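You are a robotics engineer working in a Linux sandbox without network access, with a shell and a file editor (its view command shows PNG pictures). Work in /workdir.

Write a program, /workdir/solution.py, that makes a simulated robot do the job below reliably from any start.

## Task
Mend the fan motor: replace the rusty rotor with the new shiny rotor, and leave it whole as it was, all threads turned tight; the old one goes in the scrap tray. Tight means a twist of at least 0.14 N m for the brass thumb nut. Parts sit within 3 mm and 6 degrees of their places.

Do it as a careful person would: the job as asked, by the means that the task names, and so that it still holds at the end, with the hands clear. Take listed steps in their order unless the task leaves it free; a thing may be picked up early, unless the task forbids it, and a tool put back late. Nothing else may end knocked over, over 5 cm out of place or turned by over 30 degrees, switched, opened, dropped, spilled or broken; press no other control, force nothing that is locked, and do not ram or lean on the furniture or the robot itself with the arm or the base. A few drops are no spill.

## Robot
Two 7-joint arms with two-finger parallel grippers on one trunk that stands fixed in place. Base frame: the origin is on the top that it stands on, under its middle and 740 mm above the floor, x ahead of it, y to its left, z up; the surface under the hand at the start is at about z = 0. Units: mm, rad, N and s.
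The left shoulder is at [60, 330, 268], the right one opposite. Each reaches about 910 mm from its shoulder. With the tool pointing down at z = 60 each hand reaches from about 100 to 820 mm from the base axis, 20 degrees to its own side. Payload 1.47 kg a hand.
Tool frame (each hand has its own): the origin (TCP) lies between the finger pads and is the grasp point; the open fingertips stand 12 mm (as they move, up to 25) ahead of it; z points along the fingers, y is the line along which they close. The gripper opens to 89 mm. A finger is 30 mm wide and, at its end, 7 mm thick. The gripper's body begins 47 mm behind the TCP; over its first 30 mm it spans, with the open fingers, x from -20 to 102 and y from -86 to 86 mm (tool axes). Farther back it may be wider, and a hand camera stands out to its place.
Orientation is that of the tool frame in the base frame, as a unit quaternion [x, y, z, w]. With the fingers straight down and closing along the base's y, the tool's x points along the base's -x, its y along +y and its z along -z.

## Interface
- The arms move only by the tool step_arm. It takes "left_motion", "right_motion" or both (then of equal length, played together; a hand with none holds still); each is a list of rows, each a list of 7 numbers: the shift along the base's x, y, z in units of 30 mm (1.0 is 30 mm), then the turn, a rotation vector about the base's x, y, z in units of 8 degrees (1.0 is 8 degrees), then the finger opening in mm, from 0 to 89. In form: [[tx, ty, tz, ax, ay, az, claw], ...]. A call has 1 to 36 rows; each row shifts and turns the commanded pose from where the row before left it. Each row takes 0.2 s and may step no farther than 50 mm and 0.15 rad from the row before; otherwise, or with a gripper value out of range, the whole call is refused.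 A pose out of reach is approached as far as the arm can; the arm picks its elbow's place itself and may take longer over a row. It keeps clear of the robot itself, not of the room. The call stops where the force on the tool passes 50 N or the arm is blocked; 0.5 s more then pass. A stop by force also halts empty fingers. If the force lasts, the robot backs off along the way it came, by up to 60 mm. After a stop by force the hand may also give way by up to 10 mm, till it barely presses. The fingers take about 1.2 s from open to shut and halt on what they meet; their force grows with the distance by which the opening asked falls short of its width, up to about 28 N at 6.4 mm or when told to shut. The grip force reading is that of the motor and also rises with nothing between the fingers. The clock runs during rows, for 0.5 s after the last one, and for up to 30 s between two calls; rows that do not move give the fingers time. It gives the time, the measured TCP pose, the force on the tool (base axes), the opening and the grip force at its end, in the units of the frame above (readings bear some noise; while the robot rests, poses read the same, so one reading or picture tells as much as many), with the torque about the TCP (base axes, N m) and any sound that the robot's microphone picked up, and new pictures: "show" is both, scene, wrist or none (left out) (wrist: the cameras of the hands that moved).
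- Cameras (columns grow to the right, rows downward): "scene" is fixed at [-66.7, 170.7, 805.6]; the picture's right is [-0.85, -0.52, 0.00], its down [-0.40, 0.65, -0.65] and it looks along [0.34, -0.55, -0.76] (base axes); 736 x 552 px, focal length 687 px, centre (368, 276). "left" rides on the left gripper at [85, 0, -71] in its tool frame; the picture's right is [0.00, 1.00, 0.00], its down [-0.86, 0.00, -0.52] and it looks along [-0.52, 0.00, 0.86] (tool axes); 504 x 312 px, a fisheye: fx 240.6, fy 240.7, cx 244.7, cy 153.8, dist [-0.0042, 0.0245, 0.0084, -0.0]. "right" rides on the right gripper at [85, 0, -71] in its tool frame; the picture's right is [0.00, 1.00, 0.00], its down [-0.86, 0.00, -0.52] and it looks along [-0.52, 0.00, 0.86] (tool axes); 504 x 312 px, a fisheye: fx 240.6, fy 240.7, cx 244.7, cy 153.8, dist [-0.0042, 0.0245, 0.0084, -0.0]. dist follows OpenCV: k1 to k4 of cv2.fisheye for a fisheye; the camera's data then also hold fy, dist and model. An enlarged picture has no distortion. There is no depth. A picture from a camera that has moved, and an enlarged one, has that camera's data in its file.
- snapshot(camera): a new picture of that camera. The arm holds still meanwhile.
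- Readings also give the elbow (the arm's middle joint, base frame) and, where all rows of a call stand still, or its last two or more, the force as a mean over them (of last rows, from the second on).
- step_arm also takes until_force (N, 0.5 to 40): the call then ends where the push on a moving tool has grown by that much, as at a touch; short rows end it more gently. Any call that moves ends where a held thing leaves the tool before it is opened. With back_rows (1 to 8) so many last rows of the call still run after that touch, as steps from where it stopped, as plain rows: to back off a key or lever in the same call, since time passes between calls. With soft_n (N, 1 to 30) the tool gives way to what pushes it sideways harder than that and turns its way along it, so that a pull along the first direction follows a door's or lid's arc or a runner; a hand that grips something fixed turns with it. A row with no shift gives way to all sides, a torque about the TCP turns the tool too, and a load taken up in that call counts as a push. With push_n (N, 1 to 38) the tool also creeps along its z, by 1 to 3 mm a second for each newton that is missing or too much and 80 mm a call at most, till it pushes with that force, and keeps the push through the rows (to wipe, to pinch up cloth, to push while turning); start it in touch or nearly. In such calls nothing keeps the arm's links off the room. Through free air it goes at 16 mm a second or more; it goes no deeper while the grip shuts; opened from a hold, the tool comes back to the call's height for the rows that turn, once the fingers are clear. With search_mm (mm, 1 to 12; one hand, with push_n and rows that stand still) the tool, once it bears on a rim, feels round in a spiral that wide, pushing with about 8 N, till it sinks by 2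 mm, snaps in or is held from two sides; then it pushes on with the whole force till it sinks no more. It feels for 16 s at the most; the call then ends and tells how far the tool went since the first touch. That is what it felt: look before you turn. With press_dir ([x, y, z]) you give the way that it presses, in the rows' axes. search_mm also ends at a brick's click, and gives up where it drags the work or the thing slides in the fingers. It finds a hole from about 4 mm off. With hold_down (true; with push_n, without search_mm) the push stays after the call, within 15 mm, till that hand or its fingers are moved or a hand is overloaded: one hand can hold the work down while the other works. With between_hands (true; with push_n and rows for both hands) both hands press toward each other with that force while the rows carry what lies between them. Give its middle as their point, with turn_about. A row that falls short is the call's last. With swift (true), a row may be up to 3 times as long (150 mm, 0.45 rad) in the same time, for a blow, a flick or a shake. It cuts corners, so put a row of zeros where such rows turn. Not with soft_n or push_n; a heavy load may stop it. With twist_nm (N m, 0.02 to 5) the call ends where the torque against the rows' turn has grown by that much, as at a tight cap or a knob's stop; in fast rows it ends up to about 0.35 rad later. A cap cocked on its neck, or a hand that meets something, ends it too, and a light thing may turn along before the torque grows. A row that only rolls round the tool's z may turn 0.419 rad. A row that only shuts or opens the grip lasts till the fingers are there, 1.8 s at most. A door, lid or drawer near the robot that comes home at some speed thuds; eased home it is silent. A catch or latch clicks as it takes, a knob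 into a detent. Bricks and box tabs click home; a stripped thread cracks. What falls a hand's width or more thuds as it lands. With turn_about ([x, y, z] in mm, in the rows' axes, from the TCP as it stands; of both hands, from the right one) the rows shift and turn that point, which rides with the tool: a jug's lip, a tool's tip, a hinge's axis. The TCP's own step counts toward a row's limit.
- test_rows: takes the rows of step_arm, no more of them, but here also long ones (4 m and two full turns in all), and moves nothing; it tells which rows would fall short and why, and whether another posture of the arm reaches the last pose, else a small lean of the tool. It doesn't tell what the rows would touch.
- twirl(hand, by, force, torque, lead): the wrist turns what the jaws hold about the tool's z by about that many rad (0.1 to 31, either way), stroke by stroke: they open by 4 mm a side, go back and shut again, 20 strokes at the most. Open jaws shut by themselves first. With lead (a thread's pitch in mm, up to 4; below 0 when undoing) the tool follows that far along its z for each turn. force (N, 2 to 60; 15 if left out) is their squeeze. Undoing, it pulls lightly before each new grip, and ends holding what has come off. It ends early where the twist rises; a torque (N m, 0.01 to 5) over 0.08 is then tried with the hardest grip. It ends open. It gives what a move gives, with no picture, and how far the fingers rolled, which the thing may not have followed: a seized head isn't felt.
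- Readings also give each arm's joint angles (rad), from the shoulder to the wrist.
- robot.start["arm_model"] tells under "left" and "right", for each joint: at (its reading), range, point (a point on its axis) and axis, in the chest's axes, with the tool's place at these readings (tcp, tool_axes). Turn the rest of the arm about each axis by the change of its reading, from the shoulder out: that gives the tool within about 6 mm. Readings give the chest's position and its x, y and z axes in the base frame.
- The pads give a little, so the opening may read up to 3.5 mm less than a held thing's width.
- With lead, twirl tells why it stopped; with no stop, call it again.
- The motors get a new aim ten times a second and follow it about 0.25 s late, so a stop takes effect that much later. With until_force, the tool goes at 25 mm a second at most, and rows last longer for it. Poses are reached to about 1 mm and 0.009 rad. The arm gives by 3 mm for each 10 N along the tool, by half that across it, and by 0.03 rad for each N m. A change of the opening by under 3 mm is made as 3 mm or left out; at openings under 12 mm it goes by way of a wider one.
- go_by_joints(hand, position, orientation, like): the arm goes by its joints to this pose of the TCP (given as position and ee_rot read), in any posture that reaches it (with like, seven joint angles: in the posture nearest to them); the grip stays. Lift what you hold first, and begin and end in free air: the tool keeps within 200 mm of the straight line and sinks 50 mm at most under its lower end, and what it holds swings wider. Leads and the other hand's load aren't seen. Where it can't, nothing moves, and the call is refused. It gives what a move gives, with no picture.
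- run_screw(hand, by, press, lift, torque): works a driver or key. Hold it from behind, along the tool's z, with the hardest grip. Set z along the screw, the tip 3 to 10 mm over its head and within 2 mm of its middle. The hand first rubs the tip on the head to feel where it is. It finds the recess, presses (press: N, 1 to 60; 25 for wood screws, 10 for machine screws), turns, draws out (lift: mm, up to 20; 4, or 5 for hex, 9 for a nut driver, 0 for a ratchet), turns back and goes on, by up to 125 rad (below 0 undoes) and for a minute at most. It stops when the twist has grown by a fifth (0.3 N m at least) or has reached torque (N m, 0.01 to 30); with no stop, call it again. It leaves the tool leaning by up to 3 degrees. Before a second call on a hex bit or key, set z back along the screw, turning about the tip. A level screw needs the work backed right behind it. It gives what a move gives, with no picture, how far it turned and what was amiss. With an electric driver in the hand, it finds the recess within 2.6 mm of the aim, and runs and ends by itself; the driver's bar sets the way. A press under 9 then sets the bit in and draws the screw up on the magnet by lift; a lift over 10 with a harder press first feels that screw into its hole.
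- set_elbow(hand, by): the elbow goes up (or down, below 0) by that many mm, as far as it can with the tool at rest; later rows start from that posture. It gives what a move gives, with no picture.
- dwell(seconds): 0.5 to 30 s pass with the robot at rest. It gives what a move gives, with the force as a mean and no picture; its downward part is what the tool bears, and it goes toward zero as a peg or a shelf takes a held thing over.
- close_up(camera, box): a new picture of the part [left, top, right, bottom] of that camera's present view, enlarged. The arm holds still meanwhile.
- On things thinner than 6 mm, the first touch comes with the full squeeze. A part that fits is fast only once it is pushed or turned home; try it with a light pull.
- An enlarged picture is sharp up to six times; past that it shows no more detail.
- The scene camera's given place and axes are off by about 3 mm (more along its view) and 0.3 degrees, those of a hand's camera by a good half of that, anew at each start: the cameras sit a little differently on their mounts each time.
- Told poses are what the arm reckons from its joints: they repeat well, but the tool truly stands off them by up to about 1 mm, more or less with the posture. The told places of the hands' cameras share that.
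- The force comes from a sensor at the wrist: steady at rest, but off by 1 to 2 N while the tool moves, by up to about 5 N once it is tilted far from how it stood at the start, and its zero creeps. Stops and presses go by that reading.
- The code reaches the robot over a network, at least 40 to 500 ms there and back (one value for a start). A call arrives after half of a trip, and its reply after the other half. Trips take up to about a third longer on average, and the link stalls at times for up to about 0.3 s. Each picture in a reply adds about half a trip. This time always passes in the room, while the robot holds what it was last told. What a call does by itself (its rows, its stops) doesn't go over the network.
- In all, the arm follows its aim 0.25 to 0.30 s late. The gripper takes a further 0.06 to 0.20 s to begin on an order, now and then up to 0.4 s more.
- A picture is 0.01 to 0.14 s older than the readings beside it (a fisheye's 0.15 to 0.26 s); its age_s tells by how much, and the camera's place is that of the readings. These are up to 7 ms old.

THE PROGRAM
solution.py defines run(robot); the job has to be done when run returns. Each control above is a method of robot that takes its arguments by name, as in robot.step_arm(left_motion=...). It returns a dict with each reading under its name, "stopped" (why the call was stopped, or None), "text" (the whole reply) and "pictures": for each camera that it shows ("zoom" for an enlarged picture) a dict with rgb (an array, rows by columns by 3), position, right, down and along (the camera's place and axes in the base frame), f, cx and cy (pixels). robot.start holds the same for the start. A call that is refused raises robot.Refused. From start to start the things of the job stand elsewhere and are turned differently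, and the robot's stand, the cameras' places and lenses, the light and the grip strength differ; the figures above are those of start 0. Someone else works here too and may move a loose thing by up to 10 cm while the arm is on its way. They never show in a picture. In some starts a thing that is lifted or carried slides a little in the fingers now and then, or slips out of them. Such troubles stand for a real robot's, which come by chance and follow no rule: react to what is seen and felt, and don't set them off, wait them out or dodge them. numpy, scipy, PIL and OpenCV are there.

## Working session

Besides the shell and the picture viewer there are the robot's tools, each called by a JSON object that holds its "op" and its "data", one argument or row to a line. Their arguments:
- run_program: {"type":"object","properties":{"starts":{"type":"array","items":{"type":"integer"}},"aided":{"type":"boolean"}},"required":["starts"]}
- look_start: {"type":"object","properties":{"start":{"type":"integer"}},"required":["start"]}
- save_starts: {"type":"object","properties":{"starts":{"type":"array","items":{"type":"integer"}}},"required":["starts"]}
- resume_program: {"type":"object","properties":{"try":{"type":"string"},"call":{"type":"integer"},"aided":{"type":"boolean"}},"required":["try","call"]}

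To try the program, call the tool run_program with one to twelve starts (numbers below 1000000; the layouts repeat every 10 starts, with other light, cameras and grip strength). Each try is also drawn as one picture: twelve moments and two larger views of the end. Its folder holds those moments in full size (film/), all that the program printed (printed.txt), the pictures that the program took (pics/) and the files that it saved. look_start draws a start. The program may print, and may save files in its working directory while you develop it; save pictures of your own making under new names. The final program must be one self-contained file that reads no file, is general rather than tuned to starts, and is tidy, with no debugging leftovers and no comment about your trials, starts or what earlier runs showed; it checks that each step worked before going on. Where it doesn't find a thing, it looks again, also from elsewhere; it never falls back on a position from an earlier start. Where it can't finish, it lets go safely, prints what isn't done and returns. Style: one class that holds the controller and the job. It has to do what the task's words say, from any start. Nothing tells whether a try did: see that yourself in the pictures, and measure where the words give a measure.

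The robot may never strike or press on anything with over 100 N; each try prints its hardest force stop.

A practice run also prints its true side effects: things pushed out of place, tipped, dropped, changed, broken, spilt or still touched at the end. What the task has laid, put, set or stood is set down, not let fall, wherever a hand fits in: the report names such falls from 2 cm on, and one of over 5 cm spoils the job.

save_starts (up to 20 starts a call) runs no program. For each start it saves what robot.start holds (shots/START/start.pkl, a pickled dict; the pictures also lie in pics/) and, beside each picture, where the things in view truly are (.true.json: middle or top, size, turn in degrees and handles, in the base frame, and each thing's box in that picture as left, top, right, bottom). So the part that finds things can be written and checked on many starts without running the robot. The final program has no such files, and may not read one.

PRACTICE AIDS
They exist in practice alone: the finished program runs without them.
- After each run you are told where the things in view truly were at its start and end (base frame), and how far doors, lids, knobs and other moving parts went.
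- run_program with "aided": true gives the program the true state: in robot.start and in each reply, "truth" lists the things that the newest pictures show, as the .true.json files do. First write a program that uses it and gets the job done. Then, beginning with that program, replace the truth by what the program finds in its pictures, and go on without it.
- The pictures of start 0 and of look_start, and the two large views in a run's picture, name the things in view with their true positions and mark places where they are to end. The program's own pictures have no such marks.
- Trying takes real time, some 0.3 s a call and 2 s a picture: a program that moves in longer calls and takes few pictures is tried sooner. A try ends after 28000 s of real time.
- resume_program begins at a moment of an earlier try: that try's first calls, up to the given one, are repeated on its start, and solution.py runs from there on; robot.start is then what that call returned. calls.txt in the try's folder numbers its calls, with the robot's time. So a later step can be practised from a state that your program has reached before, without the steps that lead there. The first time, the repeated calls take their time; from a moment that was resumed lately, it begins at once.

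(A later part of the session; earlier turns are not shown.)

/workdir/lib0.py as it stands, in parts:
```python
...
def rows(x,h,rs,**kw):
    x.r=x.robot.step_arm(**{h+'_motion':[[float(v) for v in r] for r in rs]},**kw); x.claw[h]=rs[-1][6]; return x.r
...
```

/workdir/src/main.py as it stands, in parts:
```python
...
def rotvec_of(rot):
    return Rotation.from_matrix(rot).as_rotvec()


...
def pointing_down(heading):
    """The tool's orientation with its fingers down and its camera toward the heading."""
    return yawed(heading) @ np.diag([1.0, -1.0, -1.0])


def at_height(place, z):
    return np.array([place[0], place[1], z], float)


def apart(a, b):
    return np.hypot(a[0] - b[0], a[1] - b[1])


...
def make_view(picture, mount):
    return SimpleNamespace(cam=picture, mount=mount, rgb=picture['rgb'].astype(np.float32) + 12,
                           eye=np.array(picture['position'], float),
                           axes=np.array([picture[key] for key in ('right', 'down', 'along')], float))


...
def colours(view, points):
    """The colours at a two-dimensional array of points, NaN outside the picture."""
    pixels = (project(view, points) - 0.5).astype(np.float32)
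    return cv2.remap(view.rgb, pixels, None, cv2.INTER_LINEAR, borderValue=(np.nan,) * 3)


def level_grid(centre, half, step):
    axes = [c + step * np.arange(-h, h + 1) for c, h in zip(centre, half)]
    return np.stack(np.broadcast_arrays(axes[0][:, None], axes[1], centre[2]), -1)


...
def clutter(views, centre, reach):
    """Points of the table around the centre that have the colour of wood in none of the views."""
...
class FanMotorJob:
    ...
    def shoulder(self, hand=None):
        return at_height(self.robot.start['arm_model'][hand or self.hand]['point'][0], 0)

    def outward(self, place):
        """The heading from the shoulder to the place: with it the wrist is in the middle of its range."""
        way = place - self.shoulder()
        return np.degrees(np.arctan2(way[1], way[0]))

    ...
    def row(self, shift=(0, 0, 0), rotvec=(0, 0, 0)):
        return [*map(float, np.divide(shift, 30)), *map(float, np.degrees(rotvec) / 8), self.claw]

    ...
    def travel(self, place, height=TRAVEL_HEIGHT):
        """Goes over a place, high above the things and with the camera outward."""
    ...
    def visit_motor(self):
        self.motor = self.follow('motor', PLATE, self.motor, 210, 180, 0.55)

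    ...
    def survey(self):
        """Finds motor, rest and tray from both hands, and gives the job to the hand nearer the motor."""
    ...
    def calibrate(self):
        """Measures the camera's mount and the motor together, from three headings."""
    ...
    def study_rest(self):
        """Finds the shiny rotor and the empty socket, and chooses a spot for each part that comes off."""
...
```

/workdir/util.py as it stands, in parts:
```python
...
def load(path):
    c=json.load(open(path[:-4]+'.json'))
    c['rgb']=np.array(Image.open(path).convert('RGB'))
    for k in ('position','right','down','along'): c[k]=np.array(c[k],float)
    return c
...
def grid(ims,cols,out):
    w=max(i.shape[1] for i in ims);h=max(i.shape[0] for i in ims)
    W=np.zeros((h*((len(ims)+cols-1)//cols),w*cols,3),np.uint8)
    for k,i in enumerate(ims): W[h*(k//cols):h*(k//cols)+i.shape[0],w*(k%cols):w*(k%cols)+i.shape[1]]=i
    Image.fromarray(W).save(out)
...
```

```bash
cd /workdir
cat > tmp/e20.py <<'E'

def _run(self):
    views = []
    snap = self.snapshot
    def snapshot():
        v = snap(); views.append(dict(v.cam)); return v
    self.snapshot = snapshot
    self.choose_spot = lambda part: None
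    self.survey(); self.calibrate(); self.study_rest()
    self.snapshot()
    probes = []
    if self.motor[0][1] > -100 or self.motor[0][1] < -310:
        for x in range(80, 481, 40):
            for y in range(-400, 501, 40):
                p = np.array([x, y + round(self.motor[0][1] / 40) * 40, 38.]); t = pointing_down(self.outward(p))
                if apart(p, self.shoulder()) < 150: continue
                rows, (here, facing) = [], self.aim
                for place, rot in [(at_height(p, 280), t), (p, t)]:
                    rows.append(self.row(place - here, rotvec_of(rot @ facing.T))); here, facing = place, rot
                probes.append((p, self.robot.r.test_rows(**{f'{self.hand}_motion': rows})['text']))
    self.visit_motor(); self.snapshot()
    self.travel(self.tray[0]); self.snapshot()
    _pickle.dump(dict(views=views, probes=probes, hand=self.hand, motor=self.motor, rest=self.rest, tray=self.tray, socket=self.socket, rotor=self.new_rotor.place, mount=self.mount,
                      start={k: v for k, v in self.robot.start.items()}), open('state.pkl', 'wb'))
FanMotorJob.run = _run
E
cat src/main.py src/dev.py tmp/e20.py > solution.py
```

```text
(no output)
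```

{"op": "run_program", "data": {
  "starts": [50,51,52,53,54,55,56,57,58,59],
  "aided": true
}}

```text
start 50: the program ran to its end; ended at 30 s after 27 calls; force stops 0; side effects: none; picture: runs/016_start50/film.png
truly, at the start (base frame, mm): fan motor body middle [207.0, -288.0, 63.0], turned -92.0 degrees; shiny rotor middle [272.0, -86.0, 75.0], turned -88.0 degrees; motor end cover middle [207.0, -288.0, 111.0], turned -92.0 degrees; brass thumb nut middle [209.0, -241.0, 122.0], turned -92.0 degrees; brass thumb nut middle [206.0, -336.0, 122.0], turned -92.0 degrees; rusty rotor middle [207.0, -288.0, 103.0], turned -92.0 degrees; scrap tray top [231.0, -563.0, 4.0], turned -109.0 degrees; fan motor leaflet middle [473.0, -287.0, 133.0], turned -84.0 degrees; blue work t-shirt middle [464.0, 145.0, 43.0], its own corners (two of the hem, then the upper outer ends) [[587.0, 86.0, 2.0], [471.0, 148.0, 1.0], [486.0, 278.0, 1.0], [481.0, 35.0, 1.0]], the middle of its top edge [345.0, 170.0, 4.0], 14% lying open; motor parts rest middle [215.0, -34.0, 15.0], turned -88.0 degrees; scrap tray middle [231.0, -563.0, 16.0], turned -109.0 degrees
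truly, at the end (base frame, mm): fan motor body middle [207.0, -288.0, 63.0], turned -92.0 degrees; shiny rotor middle [272.0, -86.0, 75.0], turned -88.0 degrees; motor end cover middle [207.0, -288.0, 111.0], turned -92.0 degrees; brass thumb nut middle [209.0, -241.0, 122.0], turned -92.0 degrees; brass thumb nut middle [206.0, -336.0, 122.0], turned -92.0 degrees; rusty rotor middle [207.0, -288.0, 103.0], turned -92.0 degrees; scrap tray top [231.0, -563.0, 4.0], turned -109.0 degrees; scrap tray middle [231.0, -563.0, 16.0], turned -109.0 degrees; fan motor leaflet middle [473.0, -287.0, 133.0], turned -84.0 degrees; blue work t-shirt middle [464.0, 145.0, 43.0], its own corners (two of the hem, then the upper outer ends) [[587.0, 86.0, 2.0], [471.0, 148.0, 1.0], [486.0, 278.0, 1.0], [481.0, 35.0, 1.0]], the middle of its top edge [345.0, 170.0, 4.0], 14% lying open
calls 27 t 29.5 real 56

start 51: the program ran to its end; ended at 134 s after 258 calls; force stops 0; side effects: none; picture: runs/016_start51/film.png
truly, at the start (base frame, mm): fan motor body middle [189.0, -61.0, 63.0], turned -91.0 degrees; shiny rotor middle [203.0, 101.0, 75.0], turned -85.0 degrees; motor end cover middle [189.0, -61.0, 111.0], turned -91.0 degrees; brass thumb nut middle [191.0, -13.0, 122.0], turned -91.0 degrees; brass thumb nut middle [188.0, -109.0, 122.0], turned -91.0 degrees; rusty rotor middle [189.0, -61.0, 103.0], turned -91.0 degrees; scrap tray top [250.0, -376.0, 4.0], turned -84.0 degrees; fan motor leaflet middle [422.0, -18.0, 133.0], turned -80.0 degrees; scrap tray middle [250.0, -376.0, 16.0], turned -84.0 degrees
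truly, at the end (base frame, mm): fan motor body middle [189.0, -61.0, 63.0], turned -91.0 degrees; shiny rotor middle [203.0, 101.0, 75.0], turned -85.0 degrees; motor end cover middle [189.0, -61.0, 111.0], turned -91.0 degrees; brass thumb nut middle [191.0, -13.0, 122.0], turned -91.0 degrees; brass thumb nut middle [188.0, -109.0, 122.0], turned -91.0 degrees; rusty rotor middle [189.0, -61.0, 103.0], turned -91.0 degrees; scrap tray top [250.0, -376.0, 4.0], turned -84.0 degrees; scrap tray middle [250.0, -376.0, 16.0], turned -84.0 degrees; blue work t-shirt middle [436.0, 358.0, 43.0], its own corners (two of the hem, then the upper outer ends) [[560.0, 302.0, 2.0], [442.0, 360.0, 1.0], [454.0, 491.0, 1.0], [456.0, 247.0, 1.0]], the middle of its top edge [316.0, 379.0, 4.0], 14% lying open; fan motor leaflet middle [422.0, -18.0, 133.0], turned -80.0 degrees
calls 28 t 132.9 real 229

start 52: the program ran to its end; ended at 34 s after 27 calls; force stops 0; side effects: none; picture: runs/016_start52/film.png
truly, at the start (base frame, mm): fan motor body middle [261.0, -281.0, 63.0], turned -86.0 degrees; shiny rotor middle [268.0, -54.0, 75.0], turned -76.0 degrees; motor end cover middle [261.0, -281.0, 111.0], turned -86.0 degrees; brass thumb nut middle [258.0, -234.0, 122.0], turned -86.0 degrees; brass thumb nut middle [265.0, -329.0, 122.0], turned -86.0 degrees; rusty rotor middle [261.0, -281.0, 103.0], turned -86.0 degrees; scrap tray top [269.0, -518.0, 4.0], turned -81.0 degrees; fan motor leaflet middle [465.0, -229.0, 133.0], turned -82.0 degrees; scrap tray middle [269.0, -518.0, 16.0], turned -81.0 degrees; motor parts rest middle [201.0, -15.0, 15.0], turned -76.0 degrees; blue work t-shirt middle [457.0, 137.0, 43.0], its own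 corners (two of the hem, then the upper outer ends) [[582.0, 83.0, 2.0], [463.0, 140.0, 1.0], [474.0, 271.0, 1.0], [478.0, 27.0, 1.0]], the middle of its top edge [338.0, 157.0, 4.0], 14% lying open
truly, at the end (base frame, mm): fan motor body middle [261.0, -281.0, 63.0], turned -86.0 degrees; shiny rotor middle [268.0, -54.0, 75.0], turned -76.0 degrees; motor end cover middle [261.0, -281.0, 111.0], turned -86.0 degrees; brass thumb nut middle [258.0, -234.0, 122.0], turned -86.0 degrees; brass thumb nut middle [265.0, -329.0, 122.0], turned -86.0 degrees; rusty rotor middle [261.0, -281.0, 103.0], turned -86.0 degrees; scrap tray top [269.0, -518.0, 4.0], turned -81.0 degrees; scrap tray middle [269.0, -518.0, 16.0], turned -81.0 degrees; fan motor leaflet middle [465.0, -229.0, 133.0], turned -82.0 degrees; blue work t-shirt middle [457.0, 137.0, 43.0], its own corners (two of the hem, then the upper outer ends) [[582.0, 83.0, 2.0], [463.0, 140.0, 1.0], [474.0, 271.0, 1.0], [478.0, 27.0, 1.0]], the middle of its top edge [338.0, 157.0, 4.0], 14% lying open
calls 27 t 34.0 real 59

start 53: the program ran to its end; ended at 35 s after 29 calls; force stops 0; side effects: none; picture: runs/016_start53/film.png
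truly, at the start (base frame, mm): fan motor body middle [185.0, -146.0, 63.0], turned -70.0 degrees; shiny rotor middle [251.0, 100.0, 75.0], turned -87.0 degrees; motor end cover middle [185.0, -146.0, 111.0], turned -70.0 degrees; brass thumb nut middle [168.0, -101.0, 122.0], turned -70.0 degrees; brass thumb nut middle [201.0, -191.0, 122.0], turned -70.0 degrees; rusty rotor middle [185.0, -146.0, 103.0], turned -70.0 degrees; scrap tray top [192.0, -399.0, 4.0], turned -89.0 degrees; fan motor leaflet middle [430.0, -140.0, 133.0], turned -96.0 degrees; scrap tray middle [192.0, -399.0, 16.0], turned -89.0 degrees; motor parts rest middle [192.0, 152.0, 15.0], turned -87.0 degrees; blue work t-shirt middle [481.0, 287.0, 43.0], its own corners (two of the hem, then the upper outer ends) [[596.0, 214.0, 2.0], [487.0, 289.0, 1.0], [518.0, 417.0, 1.0], [485.0, 175.0, 1.0]], the middle of its top edge [366.0, 325.0, 4.0], 14% lying open
truly, at the end (base frame, mm): fan motor body middle [185.0, -146.0, 63.0], turned -70.0 degrees; shiny rotor middle [251.0, 100.0, 75.0], turned -87.0 degrees; motor end cover middle [185.0, -146.0, 111.0], turned -70.0 degrees; brass thumb nut middle [168.0, -101.0, 122.0], turned -70.0 degrees; brass thumb nut middle [201.0, -191.0, 122.0], turned -70.0 degrees; rusty rotor middle [185.0, -146.0, 103.0], turned -70.0 degrees; scrap tray top [192.0, -399.0, 4.0], turned -89.0 degrees; scrap tray middle [192.0, -399.0, 16.0], turned -89.0 degrees; fan motor leaflet middle [430.0, -140.0, 133.0], turned -96.0 degrees; blue work t-shirt middle [481.0, 287.0, 43.0], its own corners (two of the hem, then the upper outer ends) [[596.0, 214.0, 2.0], [487.0, 289.0, 1.0], [518.0, 417.0, 1.0], [485.0, 175.0, 1.0]], the middle of its top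 edge [366.0, 325.0, 4.0], 14% lying open
calls 29 t 34.7 real 60

start 54: the program ran to its end; ended at 73 s after 259 calls; force stops 0; side effects: none; picture: runs/016_start54/film.png
truly, at the start (base frame, mm): fan motor body middle [219.0, 93.0, 63.0], turned -84.0 degrees; shiny rotor middle [286.0, 328.0, 75.0], turned -94.0 degrees; motor end cover middle [219.0, 93.0, 111.0], turned -84.0 degrees; brass thumb nut middle [214.0, 141.0, 122.0], turned -84.0 degrees; brass thumb nut middle [225.0, 45.0, 122.0], turned -84.0 degrees; rusty rotor middle [219.0, 93.0, 103.0], turned -84.0 degrees; scrap tray top [186.0, -169.0, 4.0], turned -93.0 degrees; fan motor leaflet middle [451.0, 85.0, 133.0], turned -94.0 degrees; motor parts rest middle [235.0, 387.0, 15.0], turned -94.0 degrees; scrap tray middle [186.0, -169.0, 16.0], turned -93.0 degrees
truly, at the end (base frame, mm): fan motor body middle [219.0, 93.0, 63.0], turned -84.0 degrees; shiny rotor middle [286.0, 328.0, 75.0], turned -94.0 degrees; motor end cover middle [219.0, 93.0, 111.0], turned -84.0 degrees; brass thumb nut middle [214.0, 141.0, 122.0], turned -84.0 degrees; brass thumb nut middle [225.0, 45.0, 122.0], turned -84.0 degrees; rusty rotor middle [219.0, 93.0, 103.0], turned -84.0 degrees; scrap tray top [186.0, -169.0, 4.0], turned -93.0 degrees; scrap tray middle [186.0, -169.0, 16.0], turned -93.0 degrees; fan motor leaflet middle [451.0, 85.0, 133.0], turned -94.0 degrees
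calls 28 t 72.3 real 162

start 55: the program ran to its end; ended at 29 s after 27 calls; force stops 0; side effects: none; picture: runs/016_start55/film.png
truly, at the start (base frame, mm): fan motor body middle [210.0, -261.0, 63.0], turned -92.0 degrees; shiny rotor middle [257.0, -70.0, 75.0], turned -70.0 degrees; motor end cover middle [210.0, -261.0, 111.0], turned -92.0 degrees; brass thumb nut middle [212.0, -213.0, 122.0], turned -92.0 degrees; brass thumb nut middle [209.0, -309.0, 122.0], turned -92.0 degrees; rusty rotor middle [210.0, -261.0, 103.0], turned -92.0 degrees; scrap tray top [253.0, -564.0, 4.0], turned -86.0 degrees; scrap tray middle [253.0, -564.0, 16.0], turned -86.0 degrees; fan motor leaflet middle [485.0, -229.0, 133.0], turned -87.0 degrees; blue work t-shirt middle [443.0, 166.0, 43.0], its own corners (two of the hem, then the upper outer ends) [[568.0, 113.0, 2.0], [449.0, 169.0, 1.0], [458.0, 300.0, 1.0], [466.0, 56.0, 1.0]], the middle of its top edge [323.0, 185.0, 4.0], 14% lying open
truly, at the end (base frame, mm): fan motor body middle [210.0, -261.0, 63.0], turned -92.0 degrees; shiny rotor middle [257.0, -70.0, 75.0], turned -70.0 degrees; motor end cover middle [210.0, -261.0, 111.0], turned -92.0 degrees; brass thumb nut middle [212.0, -213.0, 122.0], turned -92.0 degrees; brass thumb nut middle [209.0, -309.0, 122.0], turned -92.0 degrees; rusty rotor middle [210.0, -261.0, 103.0], turned -92.0 degrees; scrap tray top [253.0, -564.0, 4.0], turned -86.0 degrees; scrap tray middle [253.0, -564.0, 16.0], turned -86.0 degrees; blue work t-shirt middle [443.0, 166.0, 43.0], its own corners (two of the hem, then the upper outer ends) [[568.0, 113.0, 2.0], [449.0, 169.0, 1.0], [458.0, 300.0, 1.0], [466.0, 56.0, 1.0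]], the middle of its top edge [323.0, 185.0, 4.0], 14% lying open; fan motor leaflet middle [485.0, -229.0, 133.0], turned -87.0 degrees
calls 27 t 29.1 real 56

start 56: the program ran to its end; ended at 38 s after 27 calls; force stops 0; side effects: none; picture: runs/016_start56/film.png
truly, at the start (base frame, mm): fan motor body middle [252.0, -264.0, 63.0], turned -78.0 degrees; shiny rotor middle [240.0, -85.0, 75.0], turned -90.0 degrees; motor end cover middle [252.0, -264.0, 111.0], turned -78.0 degrees; brass thumb nut middle [242.0, -217.0, 122.0], turned -78.0 degrees; brass thumb nut middle [262.0, -311.0, 122.0], turned -78.0 degrees; rusty rotor middle [252.0, -264.0, 103.0], turned -78.0 degrees; scrap tray top [281.0, -554.0, 4.0], turned -91.0 degrees; fan motor leaflet middle [456.0, -293.0, 133.0], turned -88.0 degrees; blue work t-shirt middle [462.0, 152.0, 43.0], its own corners (two of the hem, then the upper outer ends) [[586.0, 96.0, 2.0], [468.0, 155.0, 1.0], [480.0, 285.0, 1.0], [482.0, 42.0, 1.0]], the middle of its top edge [343.0, 174.0, 4.0], 14% lying open; scrap tray middle [281.0, -554.0, 16.0], turned -91.0 degrees
truly, at the end (base frame, mm): fan motor body middle [252.0, -264.0, 63.0], turned -78.0 degrees; shiny rotor middle [240.0, -85.0, 75.0], turned -90.0 degrees; motor end cover middle [252.0, -264.0, 111.0], turned -78.0 degrees; brass thumb nut middle [242.0, -217.0, 122.0], turned -78.0 degrees; brass thumb nut middle [262.0, -311.0, 122.0], turned -78.0 degrees; rusty rotor middle [252.0, -264.0, 103.0], turned -78.0 degrees; scrap tray top [281.0, -554.0, 4.0], turned -91.0 degrees; scrap tray middle [281.0, -554.0, 16.0], turned -91.0 degrees; fan motor leaflet middle [456.0, -293.0, 133.0], turned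 -88.0 degrees; blue work t-shirt middle [462.0, 152.0, 43.0], its own corners (two of the hem, then the upper outer ends) [[586.0, 96.0, 2.0], [468.0, 155.0, 1.0], [480.0, 285.0, 1.0], [482.0, 42.0, 1.0]], the middle of its top edge [343.0, 174.0, 4.0], 14% lying open
calls 27 t 37.1 real 64

start 57: the program ran to its end; ended at 11 s after 6 calls; force stops 0; side effects: none; picture: runs/016_start57/film.png
truly, at the start (base frame, mm): fan motor body middle [205.0, -322.0, 63.0], turned -78.0 degrees; shiny rotor middle [229.0, -110.0, 75.0], turned -87.0 degrees; motor end cover middle [205.0, -322.0, 111.0], turned -78.0 degrees; brass thumb nut middle [194.0, -275.0, 122.0], turned -78.0 degrees; brass thumb nut middle [215.0, -368.0, 122.0], turned -78.0 degrees; rusty rotor middle [205.0, -322.0, 103.0], turned -78.0 degrees; scrap tray top [202.0, -551.0, 4.0], turned -66.0 degrees; blue work t-shirt middle [473.0, 119.0, 43.0], its own corners (two of the hem, then the upper outer ends) [[592.0, 53.0, 2.0], [479.0, 121.0, 1.0], [501.0, 250.0, 1.0], [484.0, 7.0, 1.0]], the middle of its top edge [355.0, 150.0, 4.0], 14% lying open; fan motor leaflet middle [470.0, -298.0, 133.0], turned -73.0 degrees; motor parts rest middle [171.0, -57.0, 15.0], turned -87.0 degrees; scrap tray middle [202.0, -551.0, 16.0], turned -66.0 degrees
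truly, at the end (base frame, mm): fan motor body middle [205.0, -322.0, 63.0], turned -78.0 degrees; shiny rotor middle [229.0, -110.0, 75.0], turned -87.0 degrees; motor end cover middle [205.0, -322.0, 111.0], turned -78.0 degrees; brass thumb nut middle [194.0, -275.0, 122.0], turned -78.0 degrees; brass thumb nut middle [215.0, -368.0, 122.0], turned -78.0 degrees; rusty rotor middle [205.0, -322.0, 103.0], turned -78.0 degrees; scrap tray top [202.0, -551.0, 4.0], turned -66.0 degrees; fan motor leaflet middle [470.0, -298.0, 133.0], turned -73.0 degrees; scrap tray middle [202.0, -551.0, 16.0], turned -66.0 degrees; motor parts rest middle [171.0, -57.0, 15.0], turned -87.0 degrees; brown return box inner wall middle [101.0, -294.0, -148.0], turned to -0.0 degrees (shut 90.0, open 0.0); blue work t-shirt middle [473.0, 119.0, 43.0], its own corners (two of the hem, then the upper outer ends) [[592.0, 53.0, 2.0], [479.0, 121.0, 1.0], [501.0, 250.0, 1.0], [484.0, 7.0, 1.0]], the middle of its top edge [355.0, 150.0, 4.0], 14% lying open
truly, parts that move: brown return box inner wall turns from 90 (shut) to 0 (open) degrees: -0 at the start, -0 to -0 on the way, -0 at the end
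, orientation=Rotation.from_matrix(rot).as_quat().tolist(),
        ^^^^^^^^^^^^^^^^^^^^^^^^^^^^^^^^^^^^^^^^^^^^^^^^^^^^^^^^^^^^^^^^^^^^^^^^^^^^^^^^^^^^^^^^^^^^^^^^^^
        like=self.posture(place, rot).tolist()))
        ^^^^^^^^^^^^^^^^^^^^^^^^^^^^^^^^^^^^^^^
  File "solution.py", line 919, in call
    s.note_truth(r)
    ~~~~~~~~~~~~^^^
  File "solution.py", line 900, in note_truth
    seen.setdefault(t['name'], []).append((*[int(v) for v in t['centre']], int(t['yaw']), t.get('tilt')))
                                                                               ~^^^^^^^
KeyError: 'yaw'

calls 6 t 7.3 real 19

start 58: the program ran to its end; ended at 44 s after 27 calls; force stops 0; side effects: none; picture: runs/016_start58/film.png
truly, at the start (base frame, mm): fan motor body middle [232.0, -304.0, 63.0], turned -104.0 degrees; shiny rotor middle [263.0, -70.0, 75.0], turned -77.0 degrees; motor end cover middle [232.0, -304.0, 111.0], turned -104.0 degrees; brass thumb nut middle [243.0, -257.0, 122.0], turned -104.0 degrees; brass thumb nut middle [220.0, -350.0, 122.0], turned -104.0 degrees; rusty rotor middle [232.0, -304.0, 103.0], turned -104.0 degrees; scrap tray top [231.0, -517.0, 4.0], turned -87.0 degrees; fan motor leaflet middle [470.0, -291.0, 133.0], turned -81.0 degrees; blue work t-shirt middle [458.0, 139.0, 43.0], its own corners (two of the hem, then the upper outer ends) [[583.0, 84.0, 2.0], [464.0, 141.0, 1.0], [475.0, 272.0, 1.0], [480.0, 29.0, 1.0]], the middle of its top edge [338.0, 158.0, 4.0], 14% lying open; scrap tray middle [231.0, -517.0, 16.0], turned -87.0 degrees; motor parts rest middle [197.0, -28.0, 15.0], turned -77.0 degrees
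truly, at the end (base frame, mm): fan motor body middle [232.0, -304.0, 63.0], turned -104.0 degrees; shiny rotor middle [263.0, -70.0, 75.0], turned -77.0 degrees; motor end cover middle [232.0, -304.0, 111.0], turned -104.0 degrees; brass thumb nut middle [243.0, -257.0, 122.0], turned -104.0 degrees; brass thumb nut middle [220.0, -350.0, 122.0], turned -104.0 degrees; rusty rotor middle [232.0, -304.0, 103.0], turned -104.0 degrees; scrap tray top [231.0, -517.0, 4.0], turned -87.0 degrees; scrap tray middle [231.0, -517.0, 16.0], turned -87.0 degrees; fan motor leaflet middle [470.0, -291.0, 133.0], turned -81.0 degrees; blue work t-shirt middle [458.0, 139.0, 43.0], its own corners (two of the hem, then the upper outer ends) [[583.0, 84.0, 2.0], [464.0, 141.0, 1.0], [475.0, 272.0, 1.0], [480.0, 29.0, 1.0]], the middle of its top edge [338.0, 158.0, 4.0], 14% lying open
calls 27 t 42.8 real 71

start 59: the program ran to its end; ended at 88 s after 261 calls; force stops 0; side effects: none; picture: runs/016_start59/film.png
truly, at the start (base frame, mm): fan motor body middle [226.0, 43.0, 63.0], turned -112.0 degrees; shiny rotor middle [277.0, 247.0, 75.0], turned -92.0 degrees; motor end cover middle [226.0, 43.0, 111.0], turned -112.0 degrees; brass thumb nut middle [245.0, 88.0, 122.0], turned -112.0 degrees; brass thumb nut middle [208.0, -1.0, 122.0], turned -112.0 degrees; rusty rotor middle [226.0, 43.0, 103.0], turned -112.0 degrees; scrap tray top [169.0, -186.0, 4.0], turned -90.0 degrees; fan motor leaflet middle [459.0, 43.0, 133.0], turned -99.0 degrees; motor parts rest middle [224.0, 305.0, 15.0], turned -92.0 degrees
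truly, at the end (base frame, mm): fan motor body middle [226.0, 43.0, 63.0], turned -112.0 degrees; shiny rotor middle [277.0, 247.0, 75.0], turned -92.0 degrees; motor end cover middle [226.0, 43.0, 111.0], turned -112.0 degrees; brass thumb nut middle [245.0, 88.0, 122.0], turned -112.0 degrees; brass thumb nut middle [208.0, -1.0, 122.0], turned -112.0 degrees; rusty rotor middle [226.0, 43.0, 103.0], turned -112.0 degrees; scrap tray top [169.0, -186.0, 4.0], turned -90.0 degrees; scrap tray middle [169.0, -186.0, 16.0], turned -90.0 degrees; fan motor leaflet middle [459.0, 43.0, 133.0], turned -99.0 degrees
calls 29 t 87.7 real 180
```

```bash
cd /workdir && sed -i "s/int(t\['yaw'\])/int(t.get('yaw', 0))/" src/dev.py && mkdir -p data && for s in 0 1 2 3 4 5 6 8 9; do cp runs/016_start5$s/state.pkl data/state$s.pkl; done && cat > tmp/r1.py <<'E'
import pickle, numpy as np, re
for s in (1,9):
    S=pickle.load(open(f'data/state{s}.pkl','rb'))
    P={(int(p[0]),int(p[1])):t for p,t in S['probes']}
    ys=sorted({k[1] for k in P},reverse=True); print('layout',s,S['hand'],'y from',ys[0],'to',ys[-1])
    for x in range(480,79,-40):
        line=''
        for y in ys:
            t=P.get((x,y))
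            c=' ' if t is None else '.' if 'every row' in t else 'O' if 'other arm' in t else 'R' if 'out of reach' in t else 'S' if 'itself' in t or 'own' in t else '?'
            if t and 'another posture' in t: c=c.lower()
            line+=c+' '
        print('%3d'%x,line)
    print({re.sub(r'[-\d.]+','#',t)[:200] for t in P.values()})
E
python tmp/r1.py
cat > tmp/o1.py <<'E'
import pickle,sys; sys.path[:0]=['.','src']
from main import *; from util import grid
ims=[]
for s in (1,3,7 if 0 else 8,4):
    S=pickle.load(open(f'data/state{s}.pkl','rb'))
    vs=[make_view(v,S['mount']) for v in S['views']]
    g=level_grid(np.array([300,S['motor'][0][1]+50,0]),(130,280),2)
    v=vs[0 if S['hand']=='left' else 1]
    im=np.nan_to_num(colours(v,g)-12).clip(0,255).astype(np.uint8)
    for p in clutter(vs[:2],np.array([300,S['motor'][0][1]+50,0]),(250,550)):
        i,j=((p-g[0,0])[:2]/2).astype(int); im[i,j]=(255,0,255)
    ims.append(im[::-1,::-1])
grid(ims,2,'tmp/m.png')
E
python tmp/o1.py
```

```text
layout 1 right y from 400 to -480
480 O ? ? ? ? ? . . . . . . . . . . . . . . . . . 
440 O O ? ? ? . . . . . . . . . . . . . . . . . . 
400 O O O ? . . . . . . . . . . . . . . . . . . . 
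360 O O o ? . . . . . . . . . . . . . . . . . . . 
320 O O o o . . . . . . . . . . . . . . . . . . . 
280 O o o o o . . . . . . . . . . . . . . . . . . 
240 O o o o o . . . . . . . . . . . . . . . . . . 
200 O O O O o o . . . . . . . . . . ?       ? . . 
160 O O O O O O . . . . . . . . . ?             ? 
120 O O O O O O o o . . . . . . ?               ? 
 80 O O O O O O O o . ? ? ? . . .               ? 
{'right hand would fall short: row #, # (row #: the arm would meet the other arm; short by # mm and # rad; another posture of the arm reaches the last pose)', "right hand would fall short: row # (row #: the arm would meet the robot's body; short by # mm and # rad; no clear posture reaches the last pose from here; it does with the tool turned by [#, #, #] rad", "right hand would fall short: row # (row #: the arm would meet the robot's body; short by # mm and # rad; another posture of the arm reaches the last pose)", 'right hand would fall short: row #, # (row #: the arm would meet the other arm; short by # mm and # rad; no clear posture reaches the last pose from here; it does with the tool turned by [#, #, #] rad', 'right hand would fall short: row #, # (row #: the arm is stretched; short by # mm and # rad; another posture of the arm reaches the last pose)', 'right hand would fall short: row # (row #: joint #, # at its end (# is at the shoulder); short by # mm and # rad; another posture of the arm reaches the last pose)', 'right hand would fall short: row # (row #: the arm is stretched; short by # mm and # rad; another posture of the arm reaches the last pose)', 'right hand would fall short: row #, # (row #: the arm would meet the other arm; short by # mm and # rad; no clear posture reaches the last pose from here)', 'right hand would fall short: row # (row #: the arm would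 meet the other arm; short by # mm and # rad; another posture of the arm reaches the last pose)', 'right hand would fall short: row #, # (row #: the arm is stretched; short by # mm and # rad; no clear posture reaches the last pose from here)', 'right hand would fall short: row #, # (row #: the arm is stretched; short by # mm and # rad; no clear posture reaches the last pose from here; it does with the tool turned by [#, #, #] rad about the b', "right hand would fall short: row #, # (row #: the arm would meet the robot's body; short by # mm and # rad; another posture of the arm reaches the last pose)", "right hand would fall short: row # (row #: the arm would meet the robot's body; short by # mm and # rad; no clear posture reaches the last pose from here)", 'every row is in reach'}
layout 9 left y from 520 to -360
480 . . . . . . . . . . . . . . . . . . ? ? ? ? ? 
440 . . . . . . . . . . . . . . . . . . . ? ? O O 
400 . . . . . . . . . . . . . . . . . . . o o O O 
360 . . . . . . . . . . . . . . . . . . . o o o O 
320 . . . . . . . . . . . . . . . . . . . o o o O 
280 . . . . . . . . . . . . . . . . . . . . . o o 
240 . . . . . . . . . . . . . . . . . . . . . ? ? 
200 . . . ?       ? . . . . . . . . . . . o O O ? 
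160 . .             ? . . . . . . . . . o o O O O 
120 . ?               . . . . . . . . o O O O O O 
 80 . ?               . . . ? ? ? . o O O O O O O 
{'left hand would fall short: row #, # (row #: the arm would meet the other arm; short by # mm and # rad; another posture of the arm reaches the last pose)', 'left hand would fall short: row # (row #: the arm would meet the other arm; short by # mm and # rad; no clear posture reaches the last pose from here; it does with the tool turned by [#, #, #] rad abo', "left hand would fall short: row # (row #: the arm would meet the robot's body; short by # mm and # rad; no clear posture reaches the last pose from here)", "left hand would fall short: row # (row #: the arm would meet the robot's body; short by # mm and # rad; no clear posture reaches the last pose from here; it does with the tool turned by [#, #, #] rad ", 'left hand would fall short: row #, # (row #: the arm is stretched; short by # mm and # rad; no clear posture reaches the last pose from here; it does with the tool turned by [#, #, #] rad about the ba', 'left hand would fall short: row #, # (row #: the arm is stretched; short by # mm and # rad; no clear posture reaches the last pose from here)', 'left hand would fall short: row #, # (row #: the arm would meet the other arm; short by # mm and # rad; no clear posture reaches the last pose from here)', 'left hand would fall short: row # (row #: the arm is stretched; short by # mm and # rad; another posture of the arm reaches the last pose)', 'left hand would fall short: row #, # (row #: the arm would meet the other arm; short by # mm and # rad; no clear posture reaches the last pose from here; it does with the tool turned by [#, #, #] rad ', 'left hand would fall short: row # (row #: the arm would meet the other arm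; short by # mm and # rad; another posture of the arm reaches the last pose)', 'left hand would fall short: row #, # (row #: the arm is stretched; short by # mm and # rad; another posture of the arm reaches the last pose)', 'left hand would fall short: row # (row #: joint #, # at its end (# is at the shoulder); short by # mm and # rad; another posture of the arm reaches the last pose)', 'every row is in reach'}
numpy/lib/_nanfunctions_impl.py:1406: RuntimeWarning: All-NaN slice encountered
  return _nanquantile_unchecked(
```

View /workdir/tmp/m.png

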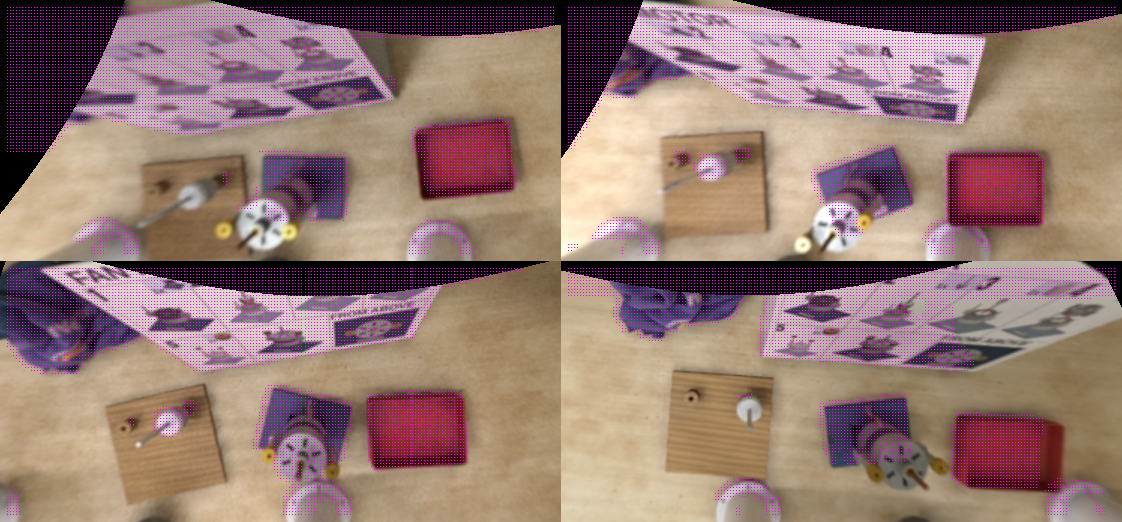

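```bash
cd /workdir && grep -h "until_force': 2.5" runs/015_start4[0234]/log.txt | sed -E 's/ +/ /g; s/ T \[[^]]*\]//; s/q3.*\}//' | cut -c1-170 | head -10; echo; n=$(grep -n '== screw_on' runs/015_start40/log.txt | head -1 | cut -d: -f1); sed -n "$n,+62p" runs/015_start40/log.txt | grep -v -E 'search|fit|close_up' | sed -E 's/ +/ /g; s/ r[0-9]+ / /; s/q3 [-0-9.]+//; s/\/tilt[0-9.]+//' | cut -c1-165
```

```text
 58 step13 t109.4 r171 [191.6 47. 39.1] yaw70.7/tilt0.3 F [-0.2 -0.1 0.5] op 22.1 27.6  stopped in row 13 (right hand): the force on the tool changed by as much as was as
 94 step13 t201.9 r322 [151.5 102.6 29.7] yaw78.0/tilt0.3 F [ 0. -0.2 0.7] op 22.1 27.8  stopped in row 13 (right hand): the force on the tool changed by as much as was a
 113 step13 t229.7 r358 [167.8 -33.1 65.2] yaw70.2/tilt0.2 F [ 0. -0.3 0.9] op 23.2 27.7  stopped in row 13 (right hand): the force on the tool changed by as much as was 
 132 step13 t258.7 r395 [ 135.7 -112.5 41.1] yaw70.6/tilt0.0 F [-0.1 -0.1 0.4] op 15.1 27.9  stopped in row 13 (right hand): the force on the tool changed by as much as w
 58 step13 t132.8 r192 [168.2 -61.1 39.8] yaw97.9/tilt0.2 F [-0.2 0. 0.3] op 21.6 27.4  stopped in row 13 (right hand): the force on the tool changed by as much as was as
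 97 step13 t242.8 r365 [ 209.1 -149.4 29.4] yaw20.5/tilt0.1 F [-1.2 -1. 4.7] op 22.0 27.5  stopped in row 13 (right hand): the force on the tool changed by as much as was
 117 step13 t278.6 r410 [153.6 26.8 64.5] yaw15.7/tilt0.1 F [ 0. -0.1 0.9] op 23.6 28.0  stopped in row 13 (right hand): the force on the tool changed by as much as was a
 136 step13 t315.1 r453 [ 160.8 -109.9 40.9] yaw65.3/tilt0.1 F [ 0.1 -0.3 0.8] op 15.6 27.6  stopped in row 13 (right hand): the force on the tool changed by as much as w
 61 step13 t113.8 r178 [208.6 231.3 39.9] yaw-44.4/tilt0.1 F [ 0.1 -0.1 0.1] op 21.2 27.8  stopped in row 13 (right hand): the force on the tool changed by as much as was
 100 step13 t209.2 r335 [160.4 15.3 29.4] yaw104.0/tilt0.2 F [ 0.4 -0.1 0.2] op 21.2 27.7  stopped in row 13 (right hand): the force on the tool changed by as much as was

== screw_on second nut
== lower_into second nut (2.50 7)
== visit_motor
 247 step7 t402.3 [152.1 102.5 280.3] yaw78.4 F [-0.5 -0.2 -0.5] T [ 0.04 -0.08 0.01] op 22.1 28.2  
 T brass thumb nut (192,47,18,-114,0) (152,102,260,-74,0)
 248 go_b t404.4 [ 206.7 -287.9 279.3] yaw15.7 F [-0.3 -0.2 -0.1] T [ 0.04 -0.05 0.01] op 22.1 28.0  
 T brass thumb nut (192,47,18,-114,0) (207,-288,259,-137,0)
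== check_in_hand
 -> check_in_hand => ([ 0.2 -0.07 -0. ] 0.64)
 252 step1 t406.4 [ 207. -287.9 279.8] yaw-1.9 F [-0.1 -0.2 -0.2] T [ 0.05 -0.03 0.01] op 22.1 28.1  
 T brass thumb nut (192,47,18,-114,0) (207,-288,259,-155,0)
 253 step2 t407.5 [ 205.8 -335.7 275.3] yaw-1.9 F [-0.2 0. -0.2] T [ 0.01 -0.03 0.01] op 22.1 28.1  
 T brass thumb nut (192,47,18,-114,0) (205,-336,254,-155,0)
 254 step3 t408.7 [ 206.1 -335.9 166.2] yaw-1.9 F [-0.3 -0.3 0. ] T [ 0.05 -0.06 0.01] op 22.1 27.8  
 T brass thumb nut (192,47,18,-114,0) (206,-336,145,-155,0)
 255 step6 t410.6 [ 205.9 -336.2 148.1] yaw-1.9 F [-0.3 -0.3 0.6] T [ 0.02 -0.04 0. ] op 22.1 28.2  {'until_force': 4} stopped in row 6 (right hand): the force on th
 T brass thumb nut (192,47,18,-114,0) (206,-336,127,-155,0)
 -> lower_into => 4.61
== release
 256 step2 t411.8 [ 205.9 -336.2 148.1] yaw-1.9 F [-0.2 0. 0.2] T [ 0. -0.04 0.01] op 31.9 0.0  
 257 step3 t413.0 [ 205.6 -336.3 197.9] yaw-1.9 F [-0.1 -0.2 0.2] T [ 0.04 -0.03 0.01] op 31.9 0.1  
== grip_on_stud second nut 4.61 -1
 258 step1 t413.8 [ 205.5 -336.1 197.6] yaw-2.6 F [-0.1 0.1 0. ] T [ 0. -0.02 0.01] op 31.9 0.0  
== stroke_range second nut
 259 test every row is in reach
 -> stroke_range => 140
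== sight second nut 4
 -> sight => True
 262 step6 t417.1 [ 205.6 -336. 196.9] yaw137.7 F [-0.2 -0.3 0.1] T [ 0.05 -0.04 0.01] op 31.9 0.1  
== close_on second nut
 263 step1 t417.9 [ 205.6 -336. 196.9] yaw137.5 F [-0.2 -0.1 0.2] T [ 0.03 -0.04 0.01] op 31.9 0.0  
 264 step2 t420.5 [ 205.9 -336.1 147.6] yaw137.5 F [-0.2 -0.2 0.1] T [ 0.04 -0.04 0.01] op 31.9 0.1  {'until_force': 4} 
 265 step2 t422.1 [ 205.7 -336.3 147.4] yaw137.5 F [-1.2 -1.3 0.1] T [ 0.02 -0.01 0. ] op 21.6 27.9  
 -> close_on => True
 -> grip_on_stud => (-280 0.10)
 266 step15 t426.1 [ 205.9 -336. 146.6] yaw-143.0 F [-3. 0.1 4.4] T [0.04 0.03 0.02] op 21.6 28.3  {'twist_nm': 0.12} 
 T brass thumb nut (192,47,18,-114,0) (206,-336,127,-75,0)
 267 step14 t430.3 [ 206.1 -335.8 146.3] yaw137.5 F [ 0. -0.2 0.1] T [ 0.04 -0.01 0.01] op 30.4 0.2  
 268 step15 t434.3 [ 205.8 -336. 146.6] yaw-142.3 F [-2.8 -1.6 4.9] T [0.08 0.04 0.03] op 22.1 27.8  {'twist_nm': 0.12} 
 T brass thumb nut (192,47,18,-114,0) (206,-336,126,5,0)
 269 step14 t438.5 [ 206. -336.1 146.1] yaw137.5 F [-0.3 -0.2 0.2] T [ 0.03 -0.06 0.01] op 30.0 0.1  
 270 step15 t443.1 [ 205.8 -336.1 145.1] yaw-143.0 F [-3.2 0.4 4.2] T [0.05 0.03 0.03] op 21.1 27.6  {'twist_nm': 0.12} 
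 T brass thumb nut (192,47,18,-114,0) (206,-336,125,85,0)
 271 step14 t447.1 [ 206.3 -335.8 145.5] yaw137.5 F [-0.2 -0.1 0.7] T [ 0.03 -0.03 0. ] op 30.4 0.1  
 272 step15 t451.3 [ 205.5 -336.1 144.6] yaw-143.2 F [-3.2 -0.5 3.4] T [0.04 0.03 0.03] op 21.6 27.8  {'twist_nm': 0.12} 
 T brass thumb nut (192,47,18,-114,0) (206,-336,125,164,0)
 273 step14 t455.6 [ 206.2 -335.5 144.5] yaw137.5 F [-0.4 -0.5 -0.1] T [ 0.07 -0.07 0.01] op 30.4 0.1  
 274 step15 t460.3 [ 205.6 -336.2 143.1] yaw-143.0 F [-2.9 0.4 3.8] T [ 0.02 -0.07 0.03] op 22.1 27.8  {'twist_nm': 0.12} 
 T brass thumb nut (192,47,18,-114,0) (206,-336,124,-116,0)
 275 step14 t464.5 [ 206.1 -336.1 143.6] yaw137.7 F [ 0.1 -0.2 0.1] T [0.05 0.01 0. ] op 29.5 0.1  
 T brass thumb nut (192,47,18,-114,0) (206,-336,124,-117,0)
 276 step15 t468.5 [ 205.9 -335.9 142.8] yaw-143.0 F [-1.1 -2.2 3.3] T [ 0.05 -0.08 -0.02] op 21.1 27.3  {'twist_nm': 0.12} 
 T shiny rotor (208,-288,103,-151,0)
 T brass thumb nut (192,47,18,-114,0) (206,-336,124,-37,0)
 277 step14 t472.2 [ 206.4 -336.1 144.2] yaw137.7 F [-0.2 -0.1 0.6] T [ 0.03 -0.03 0.01] op 30.4 0.1  
 278 step15 t476.6 [ 205.7 -336. 142.9] yaw-142.9 F [-2.1 1.2 3.7] T [0.06 0.09 0.03] op 21.6 28.1  {'twist_nm': 0.12} 
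```

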